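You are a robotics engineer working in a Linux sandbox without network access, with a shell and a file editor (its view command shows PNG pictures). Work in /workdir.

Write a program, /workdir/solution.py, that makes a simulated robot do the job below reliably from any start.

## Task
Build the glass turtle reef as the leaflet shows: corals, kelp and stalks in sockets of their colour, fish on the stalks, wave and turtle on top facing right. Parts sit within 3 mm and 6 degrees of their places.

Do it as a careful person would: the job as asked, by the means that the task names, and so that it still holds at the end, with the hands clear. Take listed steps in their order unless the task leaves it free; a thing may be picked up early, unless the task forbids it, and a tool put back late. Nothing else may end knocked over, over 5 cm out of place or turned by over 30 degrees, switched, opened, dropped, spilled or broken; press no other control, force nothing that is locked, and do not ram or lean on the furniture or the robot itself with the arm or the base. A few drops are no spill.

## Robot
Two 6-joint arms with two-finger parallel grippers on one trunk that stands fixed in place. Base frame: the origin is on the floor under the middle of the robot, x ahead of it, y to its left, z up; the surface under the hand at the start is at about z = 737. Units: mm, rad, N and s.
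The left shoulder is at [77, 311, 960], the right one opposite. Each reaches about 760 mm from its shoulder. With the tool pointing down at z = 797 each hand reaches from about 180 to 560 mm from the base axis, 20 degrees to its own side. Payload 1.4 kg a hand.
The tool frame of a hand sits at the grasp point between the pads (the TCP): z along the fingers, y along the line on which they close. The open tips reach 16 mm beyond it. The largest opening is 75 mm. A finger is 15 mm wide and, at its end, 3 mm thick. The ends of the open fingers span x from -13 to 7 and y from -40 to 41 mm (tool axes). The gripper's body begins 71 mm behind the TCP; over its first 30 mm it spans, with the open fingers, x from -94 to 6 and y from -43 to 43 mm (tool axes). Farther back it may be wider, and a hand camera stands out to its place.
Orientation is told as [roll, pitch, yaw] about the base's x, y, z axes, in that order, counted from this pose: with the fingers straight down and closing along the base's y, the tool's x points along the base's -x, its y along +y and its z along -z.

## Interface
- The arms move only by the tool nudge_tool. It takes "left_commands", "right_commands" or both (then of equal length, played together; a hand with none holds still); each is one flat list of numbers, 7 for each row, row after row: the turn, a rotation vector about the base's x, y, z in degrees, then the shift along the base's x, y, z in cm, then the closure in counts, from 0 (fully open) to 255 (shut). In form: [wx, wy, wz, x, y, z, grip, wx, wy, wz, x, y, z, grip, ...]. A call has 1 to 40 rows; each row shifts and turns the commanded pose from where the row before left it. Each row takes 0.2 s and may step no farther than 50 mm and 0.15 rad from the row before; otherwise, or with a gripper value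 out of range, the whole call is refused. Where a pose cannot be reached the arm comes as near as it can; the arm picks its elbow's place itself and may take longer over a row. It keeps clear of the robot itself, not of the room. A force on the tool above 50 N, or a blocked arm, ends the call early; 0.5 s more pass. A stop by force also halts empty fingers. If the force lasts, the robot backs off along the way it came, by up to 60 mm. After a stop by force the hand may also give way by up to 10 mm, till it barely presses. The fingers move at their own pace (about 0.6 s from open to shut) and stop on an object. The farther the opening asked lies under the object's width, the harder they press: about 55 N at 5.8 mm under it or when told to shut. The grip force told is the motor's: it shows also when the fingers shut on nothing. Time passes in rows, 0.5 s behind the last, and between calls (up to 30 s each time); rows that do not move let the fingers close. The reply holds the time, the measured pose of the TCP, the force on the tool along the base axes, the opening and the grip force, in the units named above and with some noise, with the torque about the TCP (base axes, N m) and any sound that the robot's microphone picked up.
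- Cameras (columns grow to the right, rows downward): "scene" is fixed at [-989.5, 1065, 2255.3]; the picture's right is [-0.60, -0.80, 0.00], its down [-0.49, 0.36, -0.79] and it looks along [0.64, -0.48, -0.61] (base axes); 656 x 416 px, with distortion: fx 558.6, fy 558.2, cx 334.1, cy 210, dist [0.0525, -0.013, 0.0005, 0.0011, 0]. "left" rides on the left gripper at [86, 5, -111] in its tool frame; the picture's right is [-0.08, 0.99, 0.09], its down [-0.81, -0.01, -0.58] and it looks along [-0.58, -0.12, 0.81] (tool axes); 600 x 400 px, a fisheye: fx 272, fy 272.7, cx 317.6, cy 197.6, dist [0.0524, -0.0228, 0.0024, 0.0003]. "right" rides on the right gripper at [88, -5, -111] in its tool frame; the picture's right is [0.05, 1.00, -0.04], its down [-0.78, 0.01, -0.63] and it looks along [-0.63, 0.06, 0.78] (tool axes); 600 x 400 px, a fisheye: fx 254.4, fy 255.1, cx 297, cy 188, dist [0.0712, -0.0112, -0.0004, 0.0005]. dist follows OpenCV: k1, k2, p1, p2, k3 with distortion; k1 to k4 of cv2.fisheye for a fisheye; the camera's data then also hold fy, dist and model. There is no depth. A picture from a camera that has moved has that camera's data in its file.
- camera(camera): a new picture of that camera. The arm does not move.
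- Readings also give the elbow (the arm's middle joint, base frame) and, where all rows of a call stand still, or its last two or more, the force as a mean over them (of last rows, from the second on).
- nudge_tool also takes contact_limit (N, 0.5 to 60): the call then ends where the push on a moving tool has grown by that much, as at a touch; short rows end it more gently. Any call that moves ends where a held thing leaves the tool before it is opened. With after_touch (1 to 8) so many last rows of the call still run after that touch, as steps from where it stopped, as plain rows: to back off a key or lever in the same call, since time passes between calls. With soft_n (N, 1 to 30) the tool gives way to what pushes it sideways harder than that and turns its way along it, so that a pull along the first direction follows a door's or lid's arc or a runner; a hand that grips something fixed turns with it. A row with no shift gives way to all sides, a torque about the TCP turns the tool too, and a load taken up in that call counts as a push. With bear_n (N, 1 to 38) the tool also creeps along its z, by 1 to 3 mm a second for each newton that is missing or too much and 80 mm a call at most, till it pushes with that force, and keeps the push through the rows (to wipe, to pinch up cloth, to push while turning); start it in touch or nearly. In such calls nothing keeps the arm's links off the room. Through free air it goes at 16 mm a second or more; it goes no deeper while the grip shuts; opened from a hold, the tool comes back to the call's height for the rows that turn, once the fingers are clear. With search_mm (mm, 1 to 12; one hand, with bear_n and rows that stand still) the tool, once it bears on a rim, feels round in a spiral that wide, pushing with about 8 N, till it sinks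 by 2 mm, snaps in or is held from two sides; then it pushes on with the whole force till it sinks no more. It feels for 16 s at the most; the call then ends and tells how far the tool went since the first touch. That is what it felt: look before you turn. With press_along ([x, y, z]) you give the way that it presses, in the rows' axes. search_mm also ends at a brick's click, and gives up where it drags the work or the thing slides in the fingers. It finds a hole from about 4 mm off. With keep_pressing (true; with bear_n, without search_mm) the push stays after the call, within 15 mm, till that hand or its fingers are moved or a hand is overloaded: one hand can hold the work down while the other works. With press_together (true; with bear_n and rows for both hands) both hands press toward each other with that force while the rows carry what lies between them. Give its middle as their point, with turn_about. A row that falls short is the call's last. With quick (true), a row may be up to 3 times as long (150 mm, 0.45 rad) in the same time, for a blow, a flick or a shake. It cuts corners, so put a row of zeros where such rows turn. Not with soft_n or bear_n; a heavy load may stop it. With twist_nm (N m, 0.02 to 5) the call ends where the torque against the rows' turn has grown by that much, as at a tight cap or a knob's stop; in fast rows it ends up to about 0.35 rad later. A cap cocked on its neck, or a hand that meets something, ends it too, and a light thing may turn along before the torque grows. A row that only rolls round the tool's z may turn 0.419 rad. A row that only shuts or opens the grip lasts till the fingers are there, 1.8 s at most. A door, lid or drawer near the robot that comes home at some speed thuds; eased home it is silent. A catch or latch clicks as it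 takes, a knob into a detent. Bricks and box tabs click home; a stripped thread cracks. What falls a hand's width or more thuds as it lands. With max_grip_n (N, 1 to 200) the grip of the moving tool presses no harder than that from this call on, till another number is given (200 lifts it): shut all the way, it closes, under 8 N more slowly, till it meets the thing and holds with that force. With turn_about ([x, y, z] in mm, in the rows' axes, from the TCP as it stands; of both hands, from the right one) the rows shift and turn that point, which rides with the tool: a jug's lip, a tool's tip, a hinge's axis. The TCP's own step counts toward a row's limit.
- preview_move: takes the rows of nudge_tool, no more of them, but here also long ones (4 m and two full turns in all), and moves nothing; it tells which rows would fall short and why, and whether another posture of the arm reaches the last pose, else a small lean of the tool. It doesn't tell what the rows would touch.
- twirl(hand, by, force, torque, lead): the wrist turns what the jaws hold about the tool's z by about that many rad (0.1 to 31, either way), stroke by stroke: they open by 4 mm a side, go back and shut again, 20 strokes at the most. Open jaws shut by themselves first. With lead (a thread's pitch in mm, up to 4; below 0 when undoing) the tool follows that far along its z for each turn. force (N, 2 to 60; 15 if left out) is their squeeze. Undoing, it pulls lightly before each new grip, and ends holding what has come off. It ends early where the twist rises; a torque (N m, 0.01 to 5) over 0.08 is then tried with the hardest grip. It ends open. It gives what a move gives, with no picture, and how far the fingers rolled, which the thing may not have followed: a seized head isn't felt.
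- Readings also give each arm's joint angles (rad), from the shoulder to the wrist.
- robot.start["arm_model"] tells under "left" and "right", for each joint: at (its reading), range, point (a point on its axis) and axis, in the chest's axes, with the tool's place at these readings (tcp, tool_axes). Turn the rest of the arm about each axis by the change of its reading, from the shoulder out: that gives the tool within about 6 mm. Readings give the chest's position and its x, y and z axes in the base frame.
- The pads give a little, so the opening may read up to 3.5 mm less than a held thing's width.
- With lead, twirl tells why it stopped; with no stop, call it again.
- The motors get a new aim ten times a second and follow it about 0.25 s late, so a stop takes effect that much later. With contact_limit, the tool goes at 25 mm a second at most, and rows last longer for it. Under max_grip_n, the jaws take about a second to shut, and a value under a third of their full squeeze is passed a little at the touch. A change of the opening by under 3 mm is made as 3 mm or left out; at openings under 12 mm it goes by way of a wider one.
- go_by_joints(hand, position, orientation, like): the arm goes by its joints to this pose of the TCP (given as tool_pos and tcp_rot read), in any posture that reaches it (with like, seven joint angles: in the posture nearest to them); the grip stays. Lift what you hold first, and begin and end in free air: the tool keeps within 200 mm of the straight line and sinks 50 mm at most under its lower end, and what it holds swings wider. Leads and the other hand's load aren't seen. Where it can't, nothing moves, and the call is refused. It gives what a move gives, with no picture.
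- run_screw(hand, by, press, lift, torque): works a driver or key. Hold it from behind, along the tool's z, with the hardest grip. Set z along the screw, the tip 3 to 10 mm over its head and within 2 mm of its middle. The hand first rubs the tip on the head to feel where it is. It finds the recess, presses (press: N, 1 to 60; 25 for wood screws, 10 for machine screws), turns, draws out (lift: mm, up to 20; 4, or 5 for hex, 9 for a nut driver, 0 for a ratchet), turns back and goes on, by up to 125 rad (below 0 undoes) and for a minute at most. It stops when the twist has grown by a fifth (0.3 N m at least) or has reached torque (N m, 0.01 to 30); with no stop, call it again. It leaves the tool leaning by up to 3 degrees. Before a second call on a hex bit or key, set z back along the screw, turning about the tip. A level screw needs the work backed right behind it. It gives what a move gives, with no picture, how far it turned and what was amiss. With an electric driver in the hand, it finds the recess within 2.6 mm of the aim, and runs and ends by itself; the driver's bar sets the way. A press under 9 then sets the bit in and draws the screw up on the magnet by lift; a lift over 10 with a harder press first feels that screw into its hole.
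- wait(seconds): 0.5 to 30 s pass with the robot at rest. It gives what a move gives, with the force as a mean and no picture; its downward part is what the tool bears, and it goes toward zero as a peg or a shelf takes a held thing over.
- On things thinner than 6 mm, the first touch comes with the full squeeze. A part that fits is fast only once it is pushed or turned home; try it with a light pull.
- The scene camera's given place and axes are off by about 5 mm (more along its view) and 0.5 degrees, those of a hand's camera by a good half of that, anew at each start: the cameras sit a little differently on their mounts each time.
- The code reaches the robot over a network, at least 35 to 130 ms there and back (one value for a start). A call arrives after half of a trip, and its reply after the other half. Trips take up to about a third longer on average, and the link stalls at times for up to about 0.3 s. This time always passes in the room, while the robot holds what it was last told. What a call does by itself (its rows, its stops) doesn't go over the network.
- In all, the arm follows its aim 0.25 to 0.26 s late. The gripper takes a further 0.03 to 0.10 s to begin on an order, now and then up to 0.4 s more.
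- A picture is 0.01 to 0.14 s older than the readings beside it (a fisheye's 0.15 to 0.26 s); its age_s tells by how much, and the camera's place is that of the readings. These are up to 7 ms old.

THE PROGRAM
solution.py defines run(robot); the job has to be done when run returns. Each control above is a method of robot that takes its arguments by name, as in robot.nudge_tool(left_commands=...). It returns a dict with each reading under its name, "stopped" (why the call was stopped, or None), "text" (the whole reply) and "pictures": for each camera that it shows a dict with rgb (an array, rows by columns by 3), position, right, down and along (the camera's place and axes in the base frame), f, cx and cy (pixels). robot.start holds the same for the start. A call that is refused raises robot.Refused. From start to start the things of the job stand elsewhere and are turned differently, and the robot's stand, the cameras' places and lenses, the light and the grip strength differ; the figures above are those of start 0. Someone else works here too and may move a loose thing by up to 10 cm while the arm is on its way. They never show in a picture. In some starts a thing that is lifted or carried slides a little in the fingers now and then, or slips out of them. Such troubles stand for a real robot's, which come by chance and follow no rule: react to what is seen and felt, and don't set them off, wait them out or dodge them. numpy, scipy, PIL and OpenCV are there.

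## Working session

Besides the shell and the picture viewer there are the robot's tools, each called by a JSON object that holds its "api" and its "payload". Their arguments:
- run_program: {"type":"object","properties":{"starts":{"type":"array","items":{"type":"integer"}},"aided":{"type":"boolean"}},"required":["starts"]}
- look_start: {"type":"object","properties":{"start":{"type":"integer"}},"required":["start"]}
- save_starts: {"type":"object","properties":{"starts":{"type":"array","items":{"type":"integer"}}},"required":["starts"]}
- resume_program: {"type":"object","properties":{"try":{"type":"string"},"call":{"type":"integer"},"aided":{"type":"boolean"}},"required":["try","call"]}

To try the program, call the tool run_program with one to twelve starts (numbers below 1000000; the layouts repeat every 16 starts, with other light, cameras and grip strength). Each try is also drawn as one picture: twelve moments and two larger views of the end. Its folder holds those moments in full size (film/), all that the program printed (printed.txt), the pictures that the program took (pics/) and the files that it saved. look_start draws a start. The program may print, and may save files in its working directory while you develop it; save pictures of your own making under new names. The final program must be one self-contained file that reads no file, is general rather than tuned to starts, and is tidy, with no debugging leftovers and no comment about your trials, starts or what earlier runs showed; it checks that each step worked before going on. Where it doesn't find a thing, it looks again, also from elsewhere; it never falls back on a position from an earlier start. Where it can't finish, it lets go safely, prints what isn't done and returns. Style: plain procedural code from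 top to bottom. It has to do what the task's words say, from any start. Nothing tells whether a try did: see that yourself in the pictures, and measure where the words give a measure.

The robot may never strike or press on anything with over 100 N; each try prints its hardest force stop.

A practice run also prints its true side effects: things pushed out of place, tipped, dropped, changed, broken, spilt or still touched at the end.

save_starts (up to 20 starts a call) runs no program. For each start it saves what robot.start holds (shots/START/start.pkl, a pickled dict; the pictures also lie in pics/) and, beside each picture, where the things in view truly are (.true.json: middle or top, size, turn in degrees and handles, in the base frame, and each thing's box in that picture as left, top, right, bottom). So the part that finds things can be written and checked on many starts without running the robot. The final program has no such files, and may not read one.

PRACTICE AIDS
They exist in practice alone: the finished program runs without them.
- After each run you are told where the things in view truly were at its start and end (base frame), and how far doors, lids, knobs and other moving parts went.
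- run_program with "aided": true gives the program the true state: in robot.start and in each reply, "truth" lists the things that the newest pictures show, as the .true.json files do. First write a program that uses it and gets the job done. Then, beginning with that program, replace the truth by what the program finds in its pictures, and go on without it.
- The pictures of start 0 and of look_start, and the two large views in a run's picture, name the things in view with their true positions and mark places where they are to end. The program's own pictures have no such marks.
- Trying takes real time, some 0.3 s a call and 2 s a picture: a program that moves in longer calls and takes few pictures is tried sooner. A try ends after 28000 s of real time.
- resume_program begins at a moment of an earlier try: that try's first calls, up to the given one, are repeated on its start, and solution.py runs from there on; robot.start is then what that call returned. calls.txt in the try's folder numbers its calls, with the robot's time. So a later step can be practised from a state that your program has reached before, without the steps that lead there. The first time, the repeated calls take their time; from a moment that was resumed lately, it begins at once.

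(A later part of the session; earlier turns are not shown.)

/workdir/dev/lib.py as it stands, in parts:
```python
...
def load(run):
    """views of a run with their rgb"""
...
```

```bash
cd /workdir && dev/evr 020_start55 860 960 | cut -c1-170; cat dev/t_held.py; cat dev/show.py
```

```text
== 020_start55
[867] search wave [-208.65 95.95 25.79] 0.59 [-167.58 94.11 8.41] up [-0.97 0.07 0.25] x [-0.25 0. -0.97]
[867] PLAN 18 wave 8.5 [-167.58 94.11 8.41] ['left', 46.46]
[873] CONFIRM wave 3 0.48 [1.22 0. -0.63 0.25 -0.24 -0.06]
[873] search wave [-210.45 95.25 25.65] 0.48 [-167.33 93.81 8.32] up [-0.96 0.08 0.25] x [-0.25 0.03 -0.97]
[873] PLAN 18 wave 8.5 [-167.33 93.88 8.35] ['left', 46.46]
[876] CONFIRM wave 1 0.63 [-3.06 0. 0.38 -0.25 -1.18 -0.24]
[879] TAKE wave left gap 47.9 of 46.5 lean 15
[881] PLAN 18 wave 6.0 [-165.97 89.63 35.37] ['right', 21.41, ([-96.55, 132.51, 139.52])]
[885] HELD wave 2 0.49 [1.09 3.85 -0.7 -4.55 3.15 1.28]
[887] CONFIRM wave 1 0.48 [0.06 -1.16 -0.29 1.67 -2.31 -0.74]
[892] TAKE wave right gap 20.9 of 21.4 lean 46
[895] PLAN 18 wave 0.0 [-97.92 138.8 136.53] [True, ([5.04, 0. , 24.82])]
[900] HELD wave 2 0.28 [-18. -27.43 -21.57 65.99 -35.19 -4.39]
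[900] PLAN 18 wave 5.3 [68.84 -39.07 45.01] [([-147.35, 80.96, 3.33])]
[905] HELD wave 2 0.26 [-3.11 23.82 15.61 -67.14 -4.58 -11.56]
[905] PLAN 18 wave 0.2 [-207.02 70.16 15.95] [True, ([5.04, -0. , 24.82])]
[907] move right 16 at [-61.74 17.25 242.97] lag [43.7 -62.22 -29.83] 9.3 F [1.8, 0.5, -0.3] gap 0.0 0.1 stopped in row 7 (right h
[907] DROPPED wave [-207.02 70.16 15.95]
[918] search wave [-105.6 86.45 23.78] 0.45 [-107.45 40.14 33.56] up [0.04 0.99 -0.13] x [-0.01 0.13 0.99]
[918] PLAN 18 wave 6.4 [-107.45 40.14 33.56] ['right', 23.83]
[924] CONFIRM wave 3 0.41 [-1.61 -3.21 1.29 0.24 -0.74 0.51]
[924] search wave [-108.45 89.2 23.4] 0.29 [-114.25 33.31 40.59] up [0.09 0.95 -0.29] x [-0.04 0.29 0.96]
[924] PLAN 18 wave 6.5 [-107.2 39.4 34.07] ['right', 23.83]
[927] CONFIRM wave 1 0.44 [3.96 -1.12 -0.3 -0.88 -1.54 -0.74]
[931] TAKE wave right gap 26.6 of 23.8 lean 25
[933] move right 9 at [-107.54 50.06 69.03] lag [-0.25 0. 0.74] 0.3 F [-1.2, -0.2, 0.0] gap 0.8 0.1 stopped in row 9 (right hand):
[933] DROPPED wave [-108.08 37.86 33.33]
[941] search wave [-93.75 73.6 20.85] 0.46 [-102.06 24.28 33.24] up [0.22 0.97 -0.13] x [0.17 0.1 0.98]
[941] PLAN 18 wave 7.0 [-102.06 24.28 33.24] ['right', 23.83]
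[947] CONFIRM wave 3 0.36 [-0.25 5.15 -0.8 0.24 -0.31 0.45]
[947] search wave [-92.85 71.85 19.8] 0.25 [-90.87 19.02 46.25] up [0.06 0.9 -0.44] x [0.17 0.42 0.89]
[947] PLAN 18 wave 7.0 [-101.81 23.96 33.68] ['right', 23.83]
[949] CONFIRM wave 1 0.46 [1.21 -3.02 -2.51 0.27 -1.95 -0.36]
[953] TAKE wave right gap 27.0 of 23.8 lean 39
[955] PLAN 18 wave 4.8 [-104.68 17.34 60.18] ['left', 21.41, ([-100.89, 69.87, 252.06])]
[960] HELD wave 2 0.29 [6.07 7.57 6.17 0.03 -4.5 2.28]
[960] PLAN 18 wave 5.9 [-105.69 58.63 244.08] ['left', 21.41, ([-100.89, 69.89, 252.06])]
exec(open('dev/lib.py').read())
import collections
SP=[0.04,0.08,0.05,2,0.6,2]; SHOW=0; STEPS_=((0,0,0,4,0,0),(0,0,0,0,0,4),(0,.15,0,0,0,0))
exec(os.environ.get('P',''))
res=collections.defaultdict(list); rnd=np.random.default_rng(1); ims=[]
for f in sorted(glob.glob('tmp/hset/*.pkl')):
    for c in pickle.load(open(f,'rb')):
        t=c['t']
        if sys.argv[1:] and t['kind'] not in sys.argv[1:]: continue
        JOB.update(things=c['things'],fit=c['fit'],hues=c['hues']); vs=c['vs']
        for v in vs: v['rgb']=v['image']; v['image']=v['image'].astype(np.float32)/.8
        pad=vs[0]['tool']@pose(None,PAD); e=[]; p0=t['pose']
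        for step in ((0,)*6,)+STEPS_:
            g=pad@nudged(np.eye(4),np.array(step)*rnd.choice([-1.,1]))@inverse(pad)@(q0 if any(step) else p0); t['pose']=g
            q,cov,sh=fit_thing(t,g,vs,doubt_about(g,pad,SP)); e.append(np.linalg.norm((q-q0)[:3,3]*(1,1,.5))*2 if any(step) else np.linalg.norm((q-c['true'])[:2,3]))
            if not any(step): q0=q; first=(sh,np.sqrt(np.linalg.eigvalsh(cov[3:5,3:5])[1]),(q-c['true'])[2,3],np.linalg.norm((c['old']-c['true'])[:2,3]),np.linalg.norm((p0-c['true'])[:2,3]))
            if SHOW and len(e)==SHOW and e[-1]>2 and len(ims)<20: ims+=[label(overlay(v,[dict(t,pose=q)],middle_of(t),h,125/h)[:250,:250],'%s %d %s'%(c['run'][-2:],v['call'],(q-c['true'])[:3,3].round(1))) for v in vs for h in [75 if t['kind']=='wave' else 35]]
        res[t['kind']].append((*first,*e))
print(os.environ.get('P',''))
res['all']=sum(res.values(),[])
for k,r in res.items():
    r=np.array(r)
    if k=='all' or not os.environ.get('Q'): print(k[:4],len(r),'share %.2f/%.2f sd %.2f/%.2f dz %.1f+-%.1f | xy old %.2f prior %.2f new %.2f'%(r[:,0].min(),np.median(r[:,0]),np.median(r[:,1]),r[:,1].max(),r[:,2].mean(),r[:,2].std(),*r[:,3:6].mean(0)),'wrong',(r[:,5:]>2).sum(0))
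if ims: mont(ims,4,'tmp/m.png')
# usage: show.py run kind half res call call ... (views with the outline of the nearest thing of that kind as believed after the call)
exec(open('dev/lib.py').read())
args=sys.argv[1:]; ims=[]; S=int(os.environ.get('S',250))
for a in ' '.join(args).split(' + '):
    run,kind,half,*calls=a.split(); half=float(half); R=restore('runs/'+run,True); V=R['views']
    for c in calls:
        i=min(range(len(V)),key=lambda i:abs(V[i]['call']-int(c.rstrip('n')))); v=ready(V[i])
        if ',' in kind: p=np.array(eval(kind),float); ts=[t for t in v['things'] if t['pose'] is not None and np.linalg.norm(middle_of(t)-p)<half]
        else:
            ts=[min([t for t in v['things'] if t['kind']==kind and t['pose'] is not None],key=lambda t:(not t['hand'])*1e3+min(np.linalg.norm(middle_of(t)-x[:3,3]) for x in (v['tool'],v['other']['tool'])))]; p=middle_of(ts[0])
        ims.append(label(overlay(v,[] if c[-1]=='n' else ts,p,half,S/2/half)[:S,:S],'%d%s %s'%(v['call'],v['hand'][0],(v['camera'][:3,3]-p).round().astype(int))))
mont(ims,min(len(ims),1300//S),'tmp/m.png')
```

```bash
cd /workdir && export OMP_NUM_THREADS=1 && S=320 python3 dev/show.py 020_start55 wave 110 883 885 887 897 900 902 905 927; awk -F'[][]' '$2>=888 && $2<=900' runs/020_start55/notes.txt | sed -E 's/ +/ /g; s/\[ /[/g; s/ \]/]/g; s/array//g' | cut -c1-150
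```

```text
[888] move right 1 at [-172.44 54.17 254.64] lag [2.25 1.32 0.95] 1.4 F [1.1, 0.5, 0.1] gap 31.5 0.0 
[889] move right 9 at [-147.18 73.09 222.92] lag [2.49 1.28 0.99] 1.2 F [-0.6, 0.2, 2.3] gap 31.5 0.1 
[890] move right 2 at [-145.84 73.73 221.7] lag [3.06 1.93 2.92] 1.4 F [0.0, -0.6, -0.4] gap 31.5 0.0 
[891] move right 2 at [-145.01 75.23 224.19] lag [2.91 1.19 2.16] 1.2 F [-0.9, -0.4, -0.8] gap 31.5 0.1 
[892] move right 3 at [-145.6 75.26 224.01] lag [3.51 1.09 2.36] 1.1 F [1.4, 2.0, 0.4] gap 20.9 16.5 
[892] TAKE wave right gap 20.9 of 21.4 lean 46
[893] move right 3 at [-145.47 75.34 224.01] lag [3.21 1.19 2.36] 1.2 F [-0.4, -0.8, -0.2] gap 20.5 33.4 
[894] move left 3 at [-126.11 106.29 213.46] lag [0.34 1.05 0.5] 1.3 F [0.5, 0.2, 0.2] gap 57.8 0.1 
[895] move left 10 at [-118.19 140.25 242.57] lag [-0.65 1.47 -1.95] 0.7 F [-0.4, -0.6, -0.5] gap 57.8 0.1 
[895] PLAN 18 wave 0.0 [-97.92 138.8 136.53] [None, None, True, ([5.04, 0. , 24.82])]
[895] route left 0 2.3 23 [5 5]
[896] move left 23 at [-252.43 589.21 319.87] lag [-1.64 1.71 -0.97] 0.8 F [-1.3, 0.5, -0.9] gap 57.8 0.0 
[896] route right 3 3.3 8 [5 5]
[897] move right 11 at [-2.71 -5.53 167.5] lag [4.1 1.41 3.12] 0.9 F [-2.3, -1.2, -0.3] gap 20.5 33.4 
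[898] look right 180/328 [-0.03 -0. -0.21 0.06 -0.84 -0.17] 
[898] route left 0 3.4 34 [5 5]
[899] move left 37 at [78.98 83.72 96.2] lag [-0.75 -0.39 -0.75] 0.7 F [-1.7, 0.7, 0.1] gap 57.8 0.1 
[900] look left 45/60 [0.01 0.08 -0.17 -1.12 -2.08 -0.37] 
[900] HELD wave 2 share 0.28 [-18. -27.43 -21.57 65.99 -35.19 -4.39]
[900] FAILED wave right
[900] PLAN 18 wave 5.3 [68.84 -39.07 45.01] [None, None, None, ([-147.35, 80.96, 3.33])]
[900] route left 0 3.4 34 [5 5]
```

View /workdir/tmp/m.png

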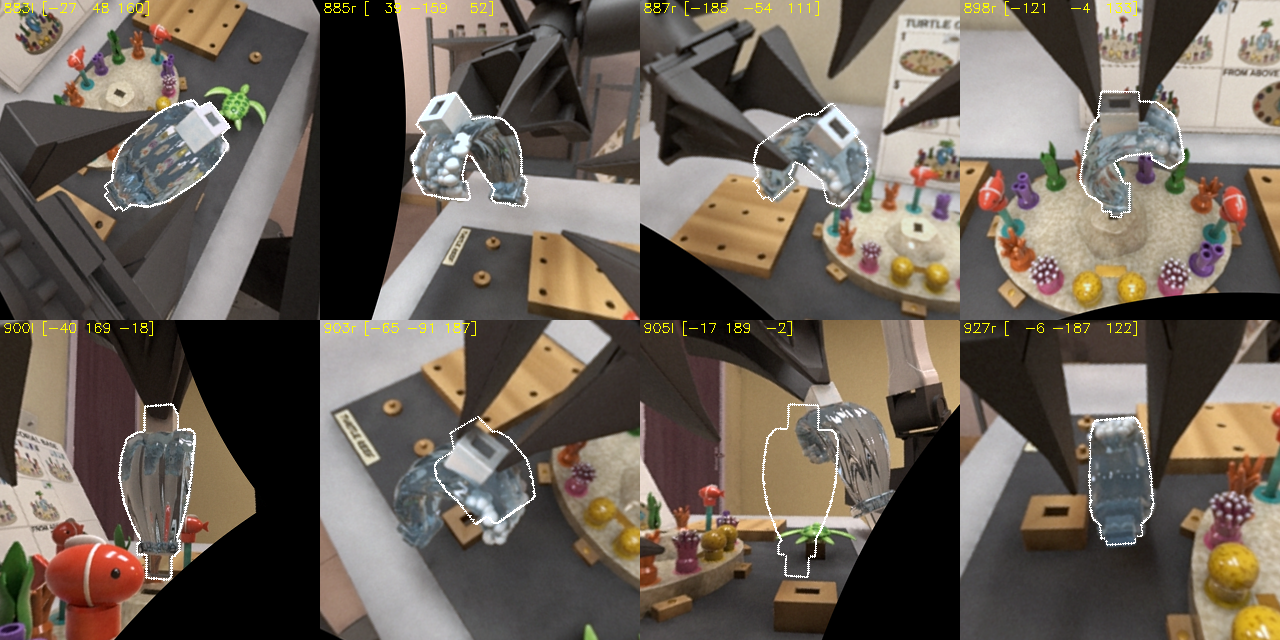

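```bash
cd /workdir && export OMP_NUM_THREADS=1 && grep -n "refind" src/*.py
P="SP=[0.06,0.08,0.05,2,0.6,2]" timeout 550 python3 dev/t_held.py
```

```text
SP=[0.06,0.08,0.05,2,0.6,2]
anem 18 share 0.77/0.84 sd 0.86/1.40 dz 0.2+-0.4 | xy old 0.81 prior 1.76 new 1.12 wrong [2 6 3 9]
brai 18 share 0.49/0.75 sd 0.91/1.93 dz -0.3+-1.1 | xy old 0.88 prior 1.51 new 0.72 wrong [ 0  2  6 10]
stag 25 share 0.76/0.88 sd 0.71/2.46 dz -0.1+-0.4 | xy old 1.08 prior 1.71 new 1.06 wrong [ 2  4  4 12]
spon 19 share 0.54/0.90 sd 0.41/1.89 dz -0.0+-0.5 | xy old 0.88 prior 1.33 new 0.98 wrong [1 3 2 4]
stal 18 share 0.82/0.93 sd 0.35/3.02 dz 0.2+-1.0 | xy old 0.90 prior 1.17 new 0.88 wrong [2 2 8 1]
kelp 12 share 0.65/0.89 sd 0.49/0.77 dz 0.4+-0.6 | xy old 0.67 prior 1.37 new 0.70 wrong [0 0 0 0]
fish 19 share 0.65/0.83 sd 0.37/0.57 dz 0.1+-0.6 | xy old 1.83 prior 2.13 new 1.81 wrong [10  0  0  1]
wave 4 share 0.51/0.60 sd 0.31/0.51 dz -0.6+-1.1 | xy old 2.21 prior 2.31 new 0.87 wrong [0 0 0 0]
turt 2 share 0.68/0.72 sd 0.15/0.15 dz 0.5+-1.1 | xy old 0.80 prior 0.84 new 1.10 wrong [0 0 0 0]
all 135 share 0.49/0.86 sd 0.53/3.02 dz 0.0+-0.7 | xy old 1.06 prior 1.60 new 1.06 wrong [17 17 23 37]
```

```bash
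cd /workdir && grep -l preview runs/*/calls.txt runs/*/printed.txt dev/*.py 2>/dev/null; grep -h -i -m3 "preview" runs/*/printed.txt | cut -c1-400 | head; cat dev/x_some.py; ls runs/020_start55; head -c 1200 runs/020_start55/calls.txt | cut -c1-200
```

```text
runs/004_start1/calls.txt
runs/007_start1/calls.txt
runs/012_start29/calls.txt
dev/x_fold.py
_LIMIT=900
def run(robot):
    begin(robot)
    find_things(look_round(find_board()))
    for step in ((0,2,10,15) if JOB['fit'][1]>30 else (18,19)):
        note("STEP", step, build_in(step))
    for hand in HANDS:
        park(hand)
calls.txt
ck
film
film.png
notes.txt
pics
printed.txt
rec.pkl
solution.py
1 2.4 s nudge_tool
2 4.8 s nudge_tool
3 4.8 s camera
4 6.3 s camera
5 11.3 s nudge_tool
6 14.3 s nudge_tool
7 14.4 s camera
8 19.3 s nudge_tool
9 19.3 s camera
10 25.4 s nudge_tool
11 25.4 s camera
12 30.4 s nudge_tool
13 30.4 s camera
14 35.9 s nudge_tool
15 39.0 s nudge_tool
16 39.1 s camera
17 44.7 s nudge_tool
18 44.7 s camera
19 49.9 s nudge_tool
20 49.9 s camera
21 54.0 s nudge_tool
22 54.1 s camera
23 62.4 s nudge_tool
24 62.5 s camera
25 65.2 s nudge_tool
26 66.2 s nudge_tool
27 67.1 s nudge_tool
28 68.9 s nudge_tool
29 70.0 s nudge_tool
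30 72.2 s nudge_tool
31 75.6 s nudge_tool
32 75.7 s camera
33 84.2 s nudge_tool
34 84.2 s camera
35 85.8 s nudge_tool
36 86.5 s nudge_tool
37 87.3 s nudge_tool
38 88.0 s nudge_tool
39 88.8 s nudge_tool
40 89.9 s nudge_tool
41 91.1 s nudge_tool
42 92.5 s nudge_tool
43 93.6 s nudge_tool
44 94.8 s nudge_tool
45 95.7 s nudge_tool
46 97.1 s nudge_tool
47 99.6 s nudge_tool
48 99.7 s camera
49 99.8 s camera
50 106.8 s nudge_tool
51 106.9 s camera
52 109.5 s nudge_tool
53 110.5 s nudge_tool
54 111.4 s nudge_tool
55 112.4 s nudge_tool
56 114.3 s nudge_tool
57 115.5 s nudge_tool
58 117.6 s nudge_tool
59 122.2 s nudge_tool
60 130.9 s nudge_tool
61 130
```

```bash
cd /workdir && cat dev/x_fold.py; python3 - <<'E'
import pickle
R=pickle.load(open('runs/012_start29/rec.pkl','rb'))
n=0
seen=set()
for name,kw,c in R['calls']:
    if name=='preview_move':
        k=tuple(sorted(c))
        if k not in seen:
            seen.add(k); print({a:b for a,b in c.items() if a not in('pictures',)}); print()
E
```

```text
def run(robot):
    begin(robot)
    for rows in ([0,0,0,4.5,0,1,0],[0,0,0,3,0,3,0],[0,0,0,2,0,0,0],[0,0,0,0,-4.5,0,0],[0,8,0,3,0,3,0],[0,0,0,1,0,0,0]):
        r=robot.preview_move(left_commands=rows); note(rows,r['text'],[k for k in r])
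    for hand, side in zip(HANDS, (1, -1)):
        q=np.array([-0.3 * side, 0.15, 1.55, 1.1, 0, 0.1 * side]); T=arm_chain(hand,q)[-1]
        try:
            r=robot.go_by_joints(hand=hand,position=T[:3,3].tolist(),orientation=Rotation.from_matrix(T[:3,:3]@DOWN).as_euler('xyz').tolist()); note(T[:3,3],r[hand+'_tool_pos'],r[hand+'_joint angles'],r['time_s'],extra_text(r))
        except robot.Refused as e: pass
    1/0
{'stopped': None, 'text': 'every row is in reach', 'every row is in reach': ''}

{'stopped': None, 'text': "left hand would fall short: row 1 (row 1: the arm would meet the robot's body; short by 42.0 mm and 0.0 rad; another posture of the arm reaches the last pose)", 'left hand would fall short': "row 1 (row 1: the arm would meet the robot's body; short by 42.0 mm and 0.0 rad; another posture of the arm reaches the last pose)"}
```

```bash
cd /workdir && f(){ awk -F'[][]' -v a=$2 -v b=$3 '$2>=a && $2<=b' runs/$1/notes.txt | sed -E 's/ +/ /g; s/\[ /[/g; s/ \]/]/g; s/array//g; s/gap.*//' | cut -c1-130; }; f 020_start55 72 81; echo; f 020_start55 108 117; echo; f 020_start61 315 324; echo; dev/evr 020_start59 608 835; dev/evr 020_start48 609 800
```

```text
[72] move left 1 at [-49.72 46.8 59.54] lag [-0.97 -1.21 1.83] 0.2 F [-0.1, 0.2, -0.8] 
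[73] move left 1 at [-50.57 47.31 59.34] lag [-0.48 -1.81 1.1] 0.3 F [-2.0, 0.8, 0.2] 
[74] move left 3 at [-50.79 47.46 57.14] lag [-0.18 -1.91 -0.2] 0.3 F [0.7, -0.1, 0.1] 
[75] move left 3 at [-50.56 47.3 56.95] lag [-0.28 -1.61 -2.2] 0.2 F [-0.1, 0.5, 0.9] 
[76] move left 9 at [-50.38 46.69 55.34] lag [-0.48 -1.21 -0.5] 0.4 F [1.0, -0.2, 0.8] 
[77] move left 3 at [-50.57 46.45 53.94] lag [-0.28 -1.01 -1.] 0.4 F [0.9, -1.5, 0.4] 
[78] move left 9 at [-50.6 46.27 52.21] lag [-0.88 -1.41 0.6] 0.2 F [2.9, -1.5, -0.2] 
[79] move left 3 at [-50.89 46.46 50.39] lag [-0.18 -1.31 -0.5] 0.3 F [0.8, -1.6, 0.8] 
[80] move left 3 at [-50.71 46.34 49.29] lag [-0.28 -1.11 -1.3] 0.3 F [1.7, -1.1, 0.2] 
[80] TAP anemone 0 [-0.5 0.62 2.23] [-0.54 -0.49 -7.82] [1.7, -1.1, 0.2]
[81] move left 2 at [-50.8 46.57 49.] lag [-0.6 -0.8 0.3] 0.2 F [1.8, -2.3, -0.7] 

[108] move right 1 at [-48.22 47.21 63.19] lag [0.04 -1.57 1.] 0.5 F [0.9, 0.4, 0.4] 
[109] move right 1 at [-49.19 46.11 61.48] lag [0.7 -0.52 2.71] 0.4 F [1.7, 1.3, 0.1] 
[110] move right 1 at [-48.59 46.96 62.59] lag [0.42 -0.51 3.39] 0.3 F [-0.5, -0.8, -1.1] 
[111] move right 3 at [-48.64 47.33 61.09] lag [0.42 -0.91 1.39] 0.3 F [0.6, -0.7, 0.1] 
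[112] move right 2 at [-48.92 46.86 60.27] lag [0.52 -0.11 0.69] 0.5 F [0.0, -0.4, 1.0] 
[113] move right 9 at [-48.56 46.18 58.28] lag [0.02 0.99 2.69] 0.5 F [0.8, 0.6, -0.6] 
[114] move right 3 at [-48.06 46.68 57.1] lag [-0.28 0.19 1.09] 0.4 F [-1.2, -1.9, 0.3] 
[115] move right 9 at [-48.59 46.1 55.02] lag [0.52 0.39 3.19] 0.3 F [1.6, 0.9, -0.2] 
[116] move right 3 at [-48.36 46.4 54.33] lag [0.42 -0.11 0.59] 0.3 F [-0.5, -0.4, 0.6] 
[116] TAP anemone 0 [0.53 -0.51 0.82] [0.93 -1.18 -7.44] [-0.5, -0.4, 0.6]
[117] move right 2 at [-48.88 47.14 54.19] lag [0.3 -0.7 0.1] 0.2 F [-1.0, -2.0, 0.8] 

[315] move left 1 at [64.07 -34.49 51.69] lag [1.42 -0.1 3.29] 0.3 F [1.5, -2.2, 0.8] 
[316] move left 1 at [64.09 -34. 52.08] lag [1.13 0.35 2.89] 0.4 F [2.1, -3.1, 0.9] 
[317] move left 1 at [64.08 -33.59 52.05] lag [0.88 0.61 2.89] 0.6 F [1.6, -3.8, 1.5] 
[318] move left 3 at [64.11 -33.72 51.23] lag [0.88 0.71 0.19] 0.7 F [1.3, -4.8, 4.3] 
[319] move left 9 at [63.41 -34.28 49.81] lag [1.48 1.41 1.59] 1.2 F [1.3, -2.1, 0.4] 
[320] move left 3 at [63.11 -33.85 46.41] lag [1.88 1.11 2.79] 1.2 F [1.4, -1.8, -0.3] 
[321] move left 3 at [63.3 -34.01 45.11] lag [1.68 1.31 0.59] 1.1 F [-0.1, -1.1, 0.1] 
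[322] move left 9 at [63.39 -34.12 41.9] lag [1.58 1.41 3.89] 1.3 F [2.9, -3.4, -1.0] 
[323] move left 4 at [63.72 -33.83 40.71] lag [1.28 1.11 0.59] 1.3 F [1.3, -3.6, 2.4] 
[323] TAP sponge 2 [0.41 1. 1.24] [-0.2 0.57 -10.12] [1.3, -3.6, 2.4]
[324] move left 2 at [63.68 -33.71 40.66] lag [0. -0.1 0.] 0.4 F [2.6, -3.5, 3.8] 

== 020_start59
[608] CONFIRM kelp 2 0.84 [0. 0. 0. 0. 0. 0.]
[608] PLAN 15 fish 5.6 [-135.22 -187.13 7.97] ['right', 14.5]
[612] CONFIRM fish 1 0.86 [-0.14 -1.24 -0.18 -0.12 -0.13 1.04]
[616] TAKE fish right gap 14.4 of 14.5 lean 16
[618] PLAN 15 fish 2.9 [-135.02 -186.99 41.04] [True, ([67.09, 0.83, 58.82])]
[623] HELD fish 2 0.45 [0.69 -1.77 -0.12 0.61 -1.41 1.74]
[623] CONFIRM stalk 2 0.65 [1.65 0.91 0.04 0.14 -0.04 -0.96]
[629] TAP fish 0 [0.23 0.44 2.19] [0.23 0.86 1.17] [-0.8, 0.6, 6.6]
[635] TAP fish 1 [-0.15 -0.52 2.16] [0.56 -0.25 1.23] [3.1, 2.9, 8.1]
[641] TAP fish 2 [0.6 0.87 2.11] [1.57 1.54 0.99] [0.2, 0.7, 7.6]
[646] TAP fish 3 [0.73 -1.33 1.89] [1.93 -0.47 1.38] [-0.6, 0.9, 4.3]
[648] PLAN 15 fish 7.2 [69.48 -1.79 82.08] [([-135.9 , -189.25, 7.38])]
[653] HELD fish 2 0.60 [-0.58 0.66 -1.17 1.29 1.17 -1.53]
[661] TAP fish 0 [0.49 -0.01 1.08] [0.07 0.31 -9.2] [-3.4, -1.5, 20.4]
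[666] CONFIRM fish 2 0.87 [-1.11 1.74 -1.27 0.56 0.26 0.15]
[666] PLAN 15 fish 2.8 [-135.34 -188.99 7.53] ['right', 33.5]
[669] CONFIRM fish 1 0.78 [-1.2 -1.27 -0.82 0.07 0.06 0.58]
[673] TAKE fish right gap 33.2 of 33.5 lean 16
[675] PLAN 15 fish 0.7 [-136.17 -189.57 40.36] [True, ([67.09, 0.83, 58.81])]
[679] HELD fish 2 0.74 [1.17 -1.67 0.88 -0.23 0.92 0.81]
[679] CONFIRM stalk 2 0.84 [-1.12 0.13 -1.54 0.01 -0.02 -0.1]
[687] TAP fish 0 [0.31 0.12 1.72] [2. 1.29 0.38] [-0.9, -2.4, 7.9]
[693] TAP fish 1 [-0.61 -0.16 1.92] [1.54 0.96 0.68] [-2.8, -2.4, 5.2]
[699] TAP fish 2 [0.43 0.89 1.87] [1.28 1.58 1.11] [-2.1, -1.0, 6.0]
[705] TAP fish 3 [0.51 -1.17 1.82] [0.81 -0.92 0.89] [2.1, 0.7, 8.6]
[707] PLAN 15 fish 6.1 [66.96 -2.03 80.35] [([-135.96, -189.32, 7.38])]
[713] HELD fish 2 0.73 [0.03 -2.63 0.42 1.5 0.22 -0.57]
[720] TAP fish 0 [-0.18 -0.17 1.24] [-0.16 -0.29 -1.74] [-3.1, -1.8, 17.7]
[725] TAP fish 1 [-0.09 -0.48 2.14] [-0.75 -0.78 -1.24] [-2.6, -0.6, 17.3]
[732] TAP fish 2 [-0.35 0.83 0.98] [-0.39 1.08 -1.42] [-2.0, -2.1, 18.4]
[738] TAP fish 3 [0.7 -0.95 0.74] [0.91 -1.84 -1.25] [-1.3, -0.7, 11.9]
[740] PLAN 15 fish 7.3 [-133.95 -190.52 32.11] [([-135.98, -189.35, 7.38])]
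[745] HELD fish 2 0.80 [0.7 -1.28 -1.91 0.9 -1.1 -0.26]
[757] TAP fish 0 [-0.74 0.22 0.82] [-0.35 -0.2 -8.36] [-1.1, 0.0, 13.2]
[762] CONFIRM fish 2 0.84 [-0.36 0.34 3.34 -0.19 0.18 0.62]
[762] PLAN 15 fish 3.3 [-136.17 -189.17 8.] ['right', 33.5]
[764] CONFIRM fish 1 0.90 [-0.3 -0.73 -1.93 -0.08 0.01 0.2]
[768] TAKE fish right gap 33.2 of 33.5 lean 44
[770] PLAN 15 fish 0.2 [-138.19 -189.12 39.87] [True, ([67.09, 0.83, 58.81])]
[775] HELD fish 2 0.88 [1.49 -1.53 -0.35 1.22 0.75 0.09]
[775] CONFIRM stalk 2 0.66 [-0.31 -1.27 -0.88 -0.09 -0.03 -0.15]
[784] TAP fish 0 [-0.24 -0.01 0.79] [1.87 1.81 -8.5] [0.2, 0.4, 2.4]
[796] CONFIRM fish 2 0.86 [-0.11 0.2 -3.97 -0.16 -0.05 0.53]
[797] UPRIGHT [0.11 -0.35 -4.35 -0.35 -0.24 0.08]
[801] CONFIRM fish 2 0.80 [0.83 -0.55 4.84 -0.38 -0.29 -0.24]
[801] PLAN 16 fish 0.8 [-135.62 248.3 7.65] ['left', 14.5]
[803] CONFIRM fish 1 0.79 [-1.49 -0.85 -0.73 -0.25 0.28 1.62]
[807] TAKE fish left gap 14.2 of 14.5 lean 2
[809] PLAN 16 fish 1.2 [-135.5 249.16 41.55] [True, ([-3.66, 93.2 , 58.85])]
[815] HELD fish 2 0.60 [3.25 -1.21 0.94 -0.06 1.3 -0.83]
[815] CONFIRM stalk 2 0.83 [-0.51 -0.47 -1.71 -0.06 0.01 -0.19]
[824] TAP fish 0 [-0.05 0.2 0.6] [-1.74 -0.71 -8.96] [1.0, -0.5, 7.3]
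[828] CONFIRM fish 2 0.61 [1.04 -0.37 1.03 -0.35 -0.08 -0.09]
[828] UPRIGHT [0.93 -1.3 0.87 -0.49 -0.24 -0.26]
[832] CONFIRM fish 2 0.84 [0.66 1.1 -3.34 1.21 0.22 0.13]
[832] PLAN 17 fish 2.1 [-135.44 178.72 8.08] ['left', 14.5]
== 020_start48
[609] CONFIRM kelp 2 0.77 [0. 0. 0. 0. 0. 0.]
[609] PLAN 15 fish 6.2 [-138.11 255.55 7.47] ['left', 14.79]
[612] CONFIRM fish 1 0.87 [1.61 -1.65 -4.88 -0.35 -0.22 -1.13]
[617] TAKE fish left gap 14.7 of 14.8 lean 2
[619] PLAN 15 fish 5.8 [-139.94 255.82 38.66] [([-138.55, 254.44, 7.52])]
[624] HELD fish 2 0.68 [-0.21 -0.49 1.12 -0.97 -0.98 -0.48]
[636] TAP fish 0 [-0.22 0.6 0.97] [0.11 0.12 -8.2] [0.5, 0.6, 9.1]
[641] CONFIRM fish 2 0.79 [-0.7 -0.13 -1.11 -0.05 0.12 0.2]
[641] PLAN 15 fish 1.4 [-138.6 254.56 7.73] ['left', 14.79]
[645] CONFIRM fish 1 0.79 [-0.35 -0.39 0.32 -0.11 0.12 -0.4]
[649] TAKE fish left gap 14.7 of 14.8 lean 45
[651] PLAN 15 fish 0.4 [-139.8 255.21 37.87] [True, ([68.41, 0.84, 59.98])]
[655] HELD fish 2 0.79 [1.97 1.21 0.12 -0.61 2.22 0.92]
[655] CONFIRM stalk 2 0.78 [0.12 -0.19 0.37 0.03 -0.03 -0.4]
[659] TAP fish 0 [-0.34 0.24 1.83] [0.45 -0.08 -3.21] [-0.4, 0.4, -0.5]
[668] TAP fish 1 [-0.38 -0.4 1.64] [1.73 -1.44 -9.09] [-0.1, -0.1, 2.0]
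[679] CONFIRM fish 2 0.84 [-0.07 -0.46 -3.85 0.21 -0.03 0.01]
[683] UPRIGHT [-1.17 -0.56 -3.79 0.39 -0.37 0.29]
[687] CONFIRM fish 2 0.74 [5. 0.37 -1.08 -0.37 -1.03 0.09]
[687] PLAN 15 fish 1.3 [68.42 -0.55 60.36] ['left', 14.79]
[689] CONFIRM fish 1 0.90 [0.78 -1.36 -0.76 -0.5 -0.23 0.44]
[695] TAKE fish left gap 14.7 of 14.8 lean 55
[699] HELD fish 2 0.57 [4.13 -0.36 -0.96 -0.06 1.35 -0.28]
[709] CONFIRM fish 2 0.64 [0.26 -0.43 -2.98 -0.18 0.44 0.14]
[709] UPRIGHT [-0.28 0.23 -3.18 0.14 0.46 0.33]
[713] CONFIRM fish 2 0.78 [0.03 -0.86 2.01 -0.13 -0.74 -0.55]
[713] PLAN 16 fish 2.0 [-138.47 -191.9 7.88] ['right', 14.79]
[716] CONFIRM fish 1 0.81 [0.75 -0.57 0.3 -0.16 -0.04 -0.05]
[720] TAKE fish right gap 14.5 of 14.8 lean 46
[722] PLAN 16 fish 1.3 [-138.55 -191.1 38.83] [True, ([-3.73, 94.96, 59.97])]
[727] HELD fish 2 0.71 [-0.01 0.44 -0.21 1.38 0.17 -0.18]
[727] CONFIRM stalk 2 0.79 [0.33 -1.59 -0.27 -0.09 -0.2 0.45]
[735] TAP fish 0 [0.57 -0.21 1.36] [1.61 0.39 0.98] [-1.2, -1.5, 0.6]
[741] TAP fish 1 [-0.73 -0.69 1.55] [3.64 2.8 0.71] [3.5, 3.4, 2.4]
[747] TAP fish 2 [0.61 1.34 1.41] [0.89 1.55 0.39] [-0.1, 0.9, 1.7]
[753] TAP fish 3 [0.61 -1.35 1.57] [2.82 0.46 0.94] [0.0, -2.5, -0.2]
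[755] PLAN 16 fish 2.6 [-3.62 92.23 81.5] [True, ([-3.73, 94.96, 59.97])]
[760] HELD fish 2 0.86 [-0.65 0.87 1.41 -1.24 0.09 -0.11]
[760] CONFIRM stalk 2 0.78 [-0.08 -0.92 0.28 -0.07 -0.07 0.19]
[770] TAP fish 0 [-0.65 -0.2 1.48] [-0.38 -0.09 0.43] [-1.0, -1.7, -0.2]
[774] TAP fish 1 [-0.98 -0.27 2.13] [0.23 0.45 2.3] [0.4, 0.5, 1.1]
[788] TAP fish 2 [-1.6 0.35 1.67] [-1.02 0.61 -8.31] [0.0, 0.4, 0.9]
[799] CONFIRM fish 2 0.84 [2.18 0.03 -0.71 -0.06 0.33 -0.47]
```

```bash
cd /workdir && grep -h -A1 -E "TAKE (wave|turtle)" runs/01[5-9]*/notes.txt runs/020*/notes.txt | grep -v "^--" | sed -E 's/ +/ /g; s/move.*gap/gap/' | paste - - | cut -c1-100; cat dev/t_plan.py | head -40; cat dev/t_wfit.py
```

```text
[32] TAKE wave right gap 20.5 of 20.9 lean 16	[33] gap 20.0 33.6 
[40] TAKE wave left gap 25.7 of 22.9 lean 56	[41] gap 25.5 34.4 
[55] TAKE wave right gap 20.2 of 20.9 lean 45	[56] gap 19.8 32.9 
[84] TAKE turtle left gap 34.5 of 34.6 lean 31	[85] gap 34.1 34.0 
[601] TAKE wave left gap 18.9 of 18.5 lean 14	[602] gap 18.9 34.8 
[709] TAKE turtle left gap 34.5 of 34.6 lean 31	[710] gap 34.5 35.9 
[857] TAKE wave right gap 20.7 of 19.4 lean 24	[858] gap 20.0 35.1 
[631] TAKE wave right gap 19.8 of 18.6 lean 24	[632] gap 19.5 33.6 
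[643] TAKE wave left gap 21.1 of 20.8 lean 50	[644] gap 20.8 38.3 
[769] TAKE wave left gap 24.6 of 20.8 lean 15	[770] gap 22.1 31.6 
[815] TAKE wave right gap 18.6 of 18.3 lean 73	[816] gap 18.2 38.2 
[1170] TAKE wave left gap 9.0 of 8.2 lean 35	[1171] gap 9.0 32.4 
[739] TAKE wave right gap 26.0 of 23.4 lean 45	[740] gap 25.6 35.5 
[755] TAKE wave left gap 20.6 of 21.0 lean 72	[756] gap 20.2 35.1 
[786] TAKE wave right gap 21.6 of 21.0 lean 88	[787] gap 21.0 35.3 
[940] TAKE wave left gap 15.1 of 14.5 lean 55	[941] gap 14.7 34.8 
[1047] TAKE wave right gap 20.4 of 21.0 lean 73	[1048] gap 19.9 36.3 
[1293] TAKE wave left gap 9.2 of 8.3 lean 70	[1294] gap 9.2 36.3 
[713] TAKE wave left gap 20.5 of 20.8 lean 20	[714] gap 20.2 33.9 
[838] TAKE wave right gap 9.8 of 8.2 lean 69	[839] gap 9.3 38.7 
[957] TAKE wave left gap 20.6 of 18.6 lean 86	[958] gap 20.0 32.3 
[971] TAKE wave right gap 18.6 of 18.3 lean 62	[972] gap 18.6 35.0 
[1004] TAKE turtle right gap 34.2 of 34.3 lean 15	[1005] gap 34.2 34.7 
[879] TAKE wave left gap 47.9 of 46.5 lean 15	[880] gap 47.9 33.9 
[892] TAKE wave right gap 20.9 of 21.4 lean 46	[893] gap 20.5 33.4 
[931] TAKE wave right gap 26.6 of 23.8 lean 25	[932] gap 26.2 33.8 
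[953] TAKE wave right gap 27.0 of 23.8 lean 39	[954] gap 26.6 38.6 
[1079] TAKE wave right gap 19.0 of 18.9 lean 51	[1080] gap 18.6 33.8 
[1113] TAKE turtle right gap 35.3 of 35.4 lean 15	[1114] gap 35.3 34.1 
[891] TAKE wave left gap 26.4 of 23.6 lean 3	[892] gap 26.2 37.8 
[936] TAKE wave right gap 22.0 of 21.2 lean 74	[937] gap 21.4 35.8 
[1014] TAKE wave left gap 0.0 of 23.6 lean 49	[1015] gap 32.8 0.0 
[1165] TAKE wave left gap 23.6 of 20.6 lean 78	[1166] gap 23.2 35.9 
[1238] TAKE wave right gap 0.0 of 21.2 lean 86	[1239] gap 31.0 0.1 
[1344] TAKE wave right gap 0.0 of 21.2 lean 69	[1345] gap 31.2 0.6 
exec(open('dev/lib.py').read())
import time
note=lambda *a:0
def scene(st):
    f=f'tmp/scene{st}.pkl'
    run={27:'runs/011_start27',29:'runs/013_start29',22:'runs/014_start22',25:'runs/010_start25',17:'runs/009_start17'}.get(st,st)
    if os.path.exists(f):
        start,fit,things=pickle.load(open(f,'rb')); begin(FakeRobot(start)); JOB['fit']=fit; JOB['things']=things; return
    R=restore(run); JOB['things']=[dict(kind=kind, pose=None, hand=None, spot=None, goal=None) for kind, _ in leaflet()]
    find_things([v for v in R['views'] if v['located']][:14]); pickle.dump((R['start'],JOB['fit'],JOB['things']),open(f,'wb'))
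def desc(t,m):
    g=m['grip']; return '%s%s/%d/w%d'%(m['hand'][0].upper(),'h' if 'place' in m else '',round(np.degrees(np.arctan2(-g[2,0],-g[2,2]))),m['width'])
if __name__=='__main__':
  for st in map(int,sys.argv[1:]):
    scene(st); out=[]; t0=time.time()
    for t in JOB['things']:
        if t['pose'] is not None and t['kind']=='stalk' and t['pose'][2,2]<0: t['pose']=pose(None,apply(t['pose'],[0,0,62.4*size()]))
    miss=[t['kind'] for t in JOB['things'] if t['pose'] is None]; JOB['things']=known_things()
    for kind,e in leaflet():
        e=pose(e[:3,:3],e[:3,3]*size()); c=[t for t in JOB['things'] if t['kind']==kind and t['goal'] is None]
        if not c: continue
        plans=[next_move(t,e) for t in c]; k=np.argmin([p[0] for p in plans]); t=c[k]; cost,m=plans[k]; s='%s %.1f'%(kind[:4],cost); c0=cost
        for _ in range(8):
            if not np.isfinite(cost): s+=' FAIL'; break
            if 'place' in m: t['pose']=m['place']; t['hand']=None
            if m.get('final'): break
            if 'hand' in m: t['hand']=m['hand']; t['seat']=inverse(m['grip']); JOB['reading'][m['hand']+'_opening']=m['width']; s+=' '+desc(t,m)
            else: s+=' put'
            cost,m=next_move(t,e)
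        t.update(pose=sunk(t,e),hand=None,goal=e)
        if c0>3 or kind in('wave','turtle'): out.append(s)
    print(st%16,'%.0fs'%(time.time()-t0),miss or '',' | '.join(out),flush=True)
exec(open('dev/lib.py').read())
SHOW=0; exec(os.environ.get('P',''))
W=[v for v in pickle.load(open('tmp/wset.pkl','rb')) if v['slot']]
JOB.update(fit=np.r_[470,0,755,0,1,np.zeros(36)],things=[],hues=HUES); rnd=np.random.default_rng(0); out=[]; ims=[]
def vis(v):
    JOB['fit'][4]=v['size']; return sample(v['sight'].astype(np.float32),project(v,apply(inverse(v['camera'])@v['place'],CORES['wave']))).mean()
W=[v for v in W if vis(v)>.6 and np.linalg.norm(v['camera'][:3,3]-(0,0,70))<300]
for k in range(400):
    a,b=rnd.choice(W,2,replace=False); d=[unit(v['camera'][:3,3]-(0,0,70)) for v in (a,b)]
    if a['run']!=b['run'] or abs(d[0]@d[1])>.75 or len(out)>=50: continue
    JOB['fit'][4]=a['size']; vs=[dict(v,image=v['image'].astype(np.float32),rgb=np.clip(v['image'],0,255).astype(np.uint8),other=dict(tool=pose(None,(0,0,-3000)),gap=0)) for v in (a,b)]
    p0=a['place']; pad=p0@pose(None,SADDLE); S=np.array([0.04,0.06,0.04,1.5,1.5,1.5]); t=dict(kind='wave',pose=p0); r=[]
    for amp in (0,1.3):
        g=pad@nudged(np.eye(4),amp*S*rnd.normal(size=6))@inverse(pad)@p0
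        q,cov,sh=fit_thing(t,g,vs,doubt_about(g,pad,S)); r+=[np.linalg.norm(apply(q,EZ*20)-apply(p0,EZ*20)),57*np.linalg.norm(difference(q,p0)[:3]),sh]
        if amp==0: dd=difference(q,p0)*[57,57,57,1,1,1]
    if SHOW and r[3]>2 and len(ims)<20: ims+=[label(overlay(v,[dict(t,pose=q)],middle_of(t),75,125/75)[:250,:250],'%s %d %.1f'%(v['run'][-2:],v['call'],r[3])) for v in vs]
    g=shifted(p0,np.r_[unit(np.cross(d[0]+d[1],EZ))[:2]*90,20]); r.append(fit_thing(t,g,vs,doubt_about(g,g@pose(None,SADDLE),S))[2])
    g=p0@pose(turn(EZ*np.pi)); r.append(fit_thing(t,g,vs,doubt_about(g,g@pose(None,SADDLE),S))[2]); out.append(r+list(dd))
o=np.array(out); print(os.environ.get('P',''),len(o),'| mm deg share (x2), absent, flipped: median',np.median(o[:,:8],0),'worst10%',np.percentile(o[:,:8]*[1,1,-1,1,1,-1,1,1],90,0),'wrong',(o[:,[0,3]]>2).sum(0),'bias',np.median(o[:,8:],0))
if ims: mont(ims,4,'tmp/m.png')
```

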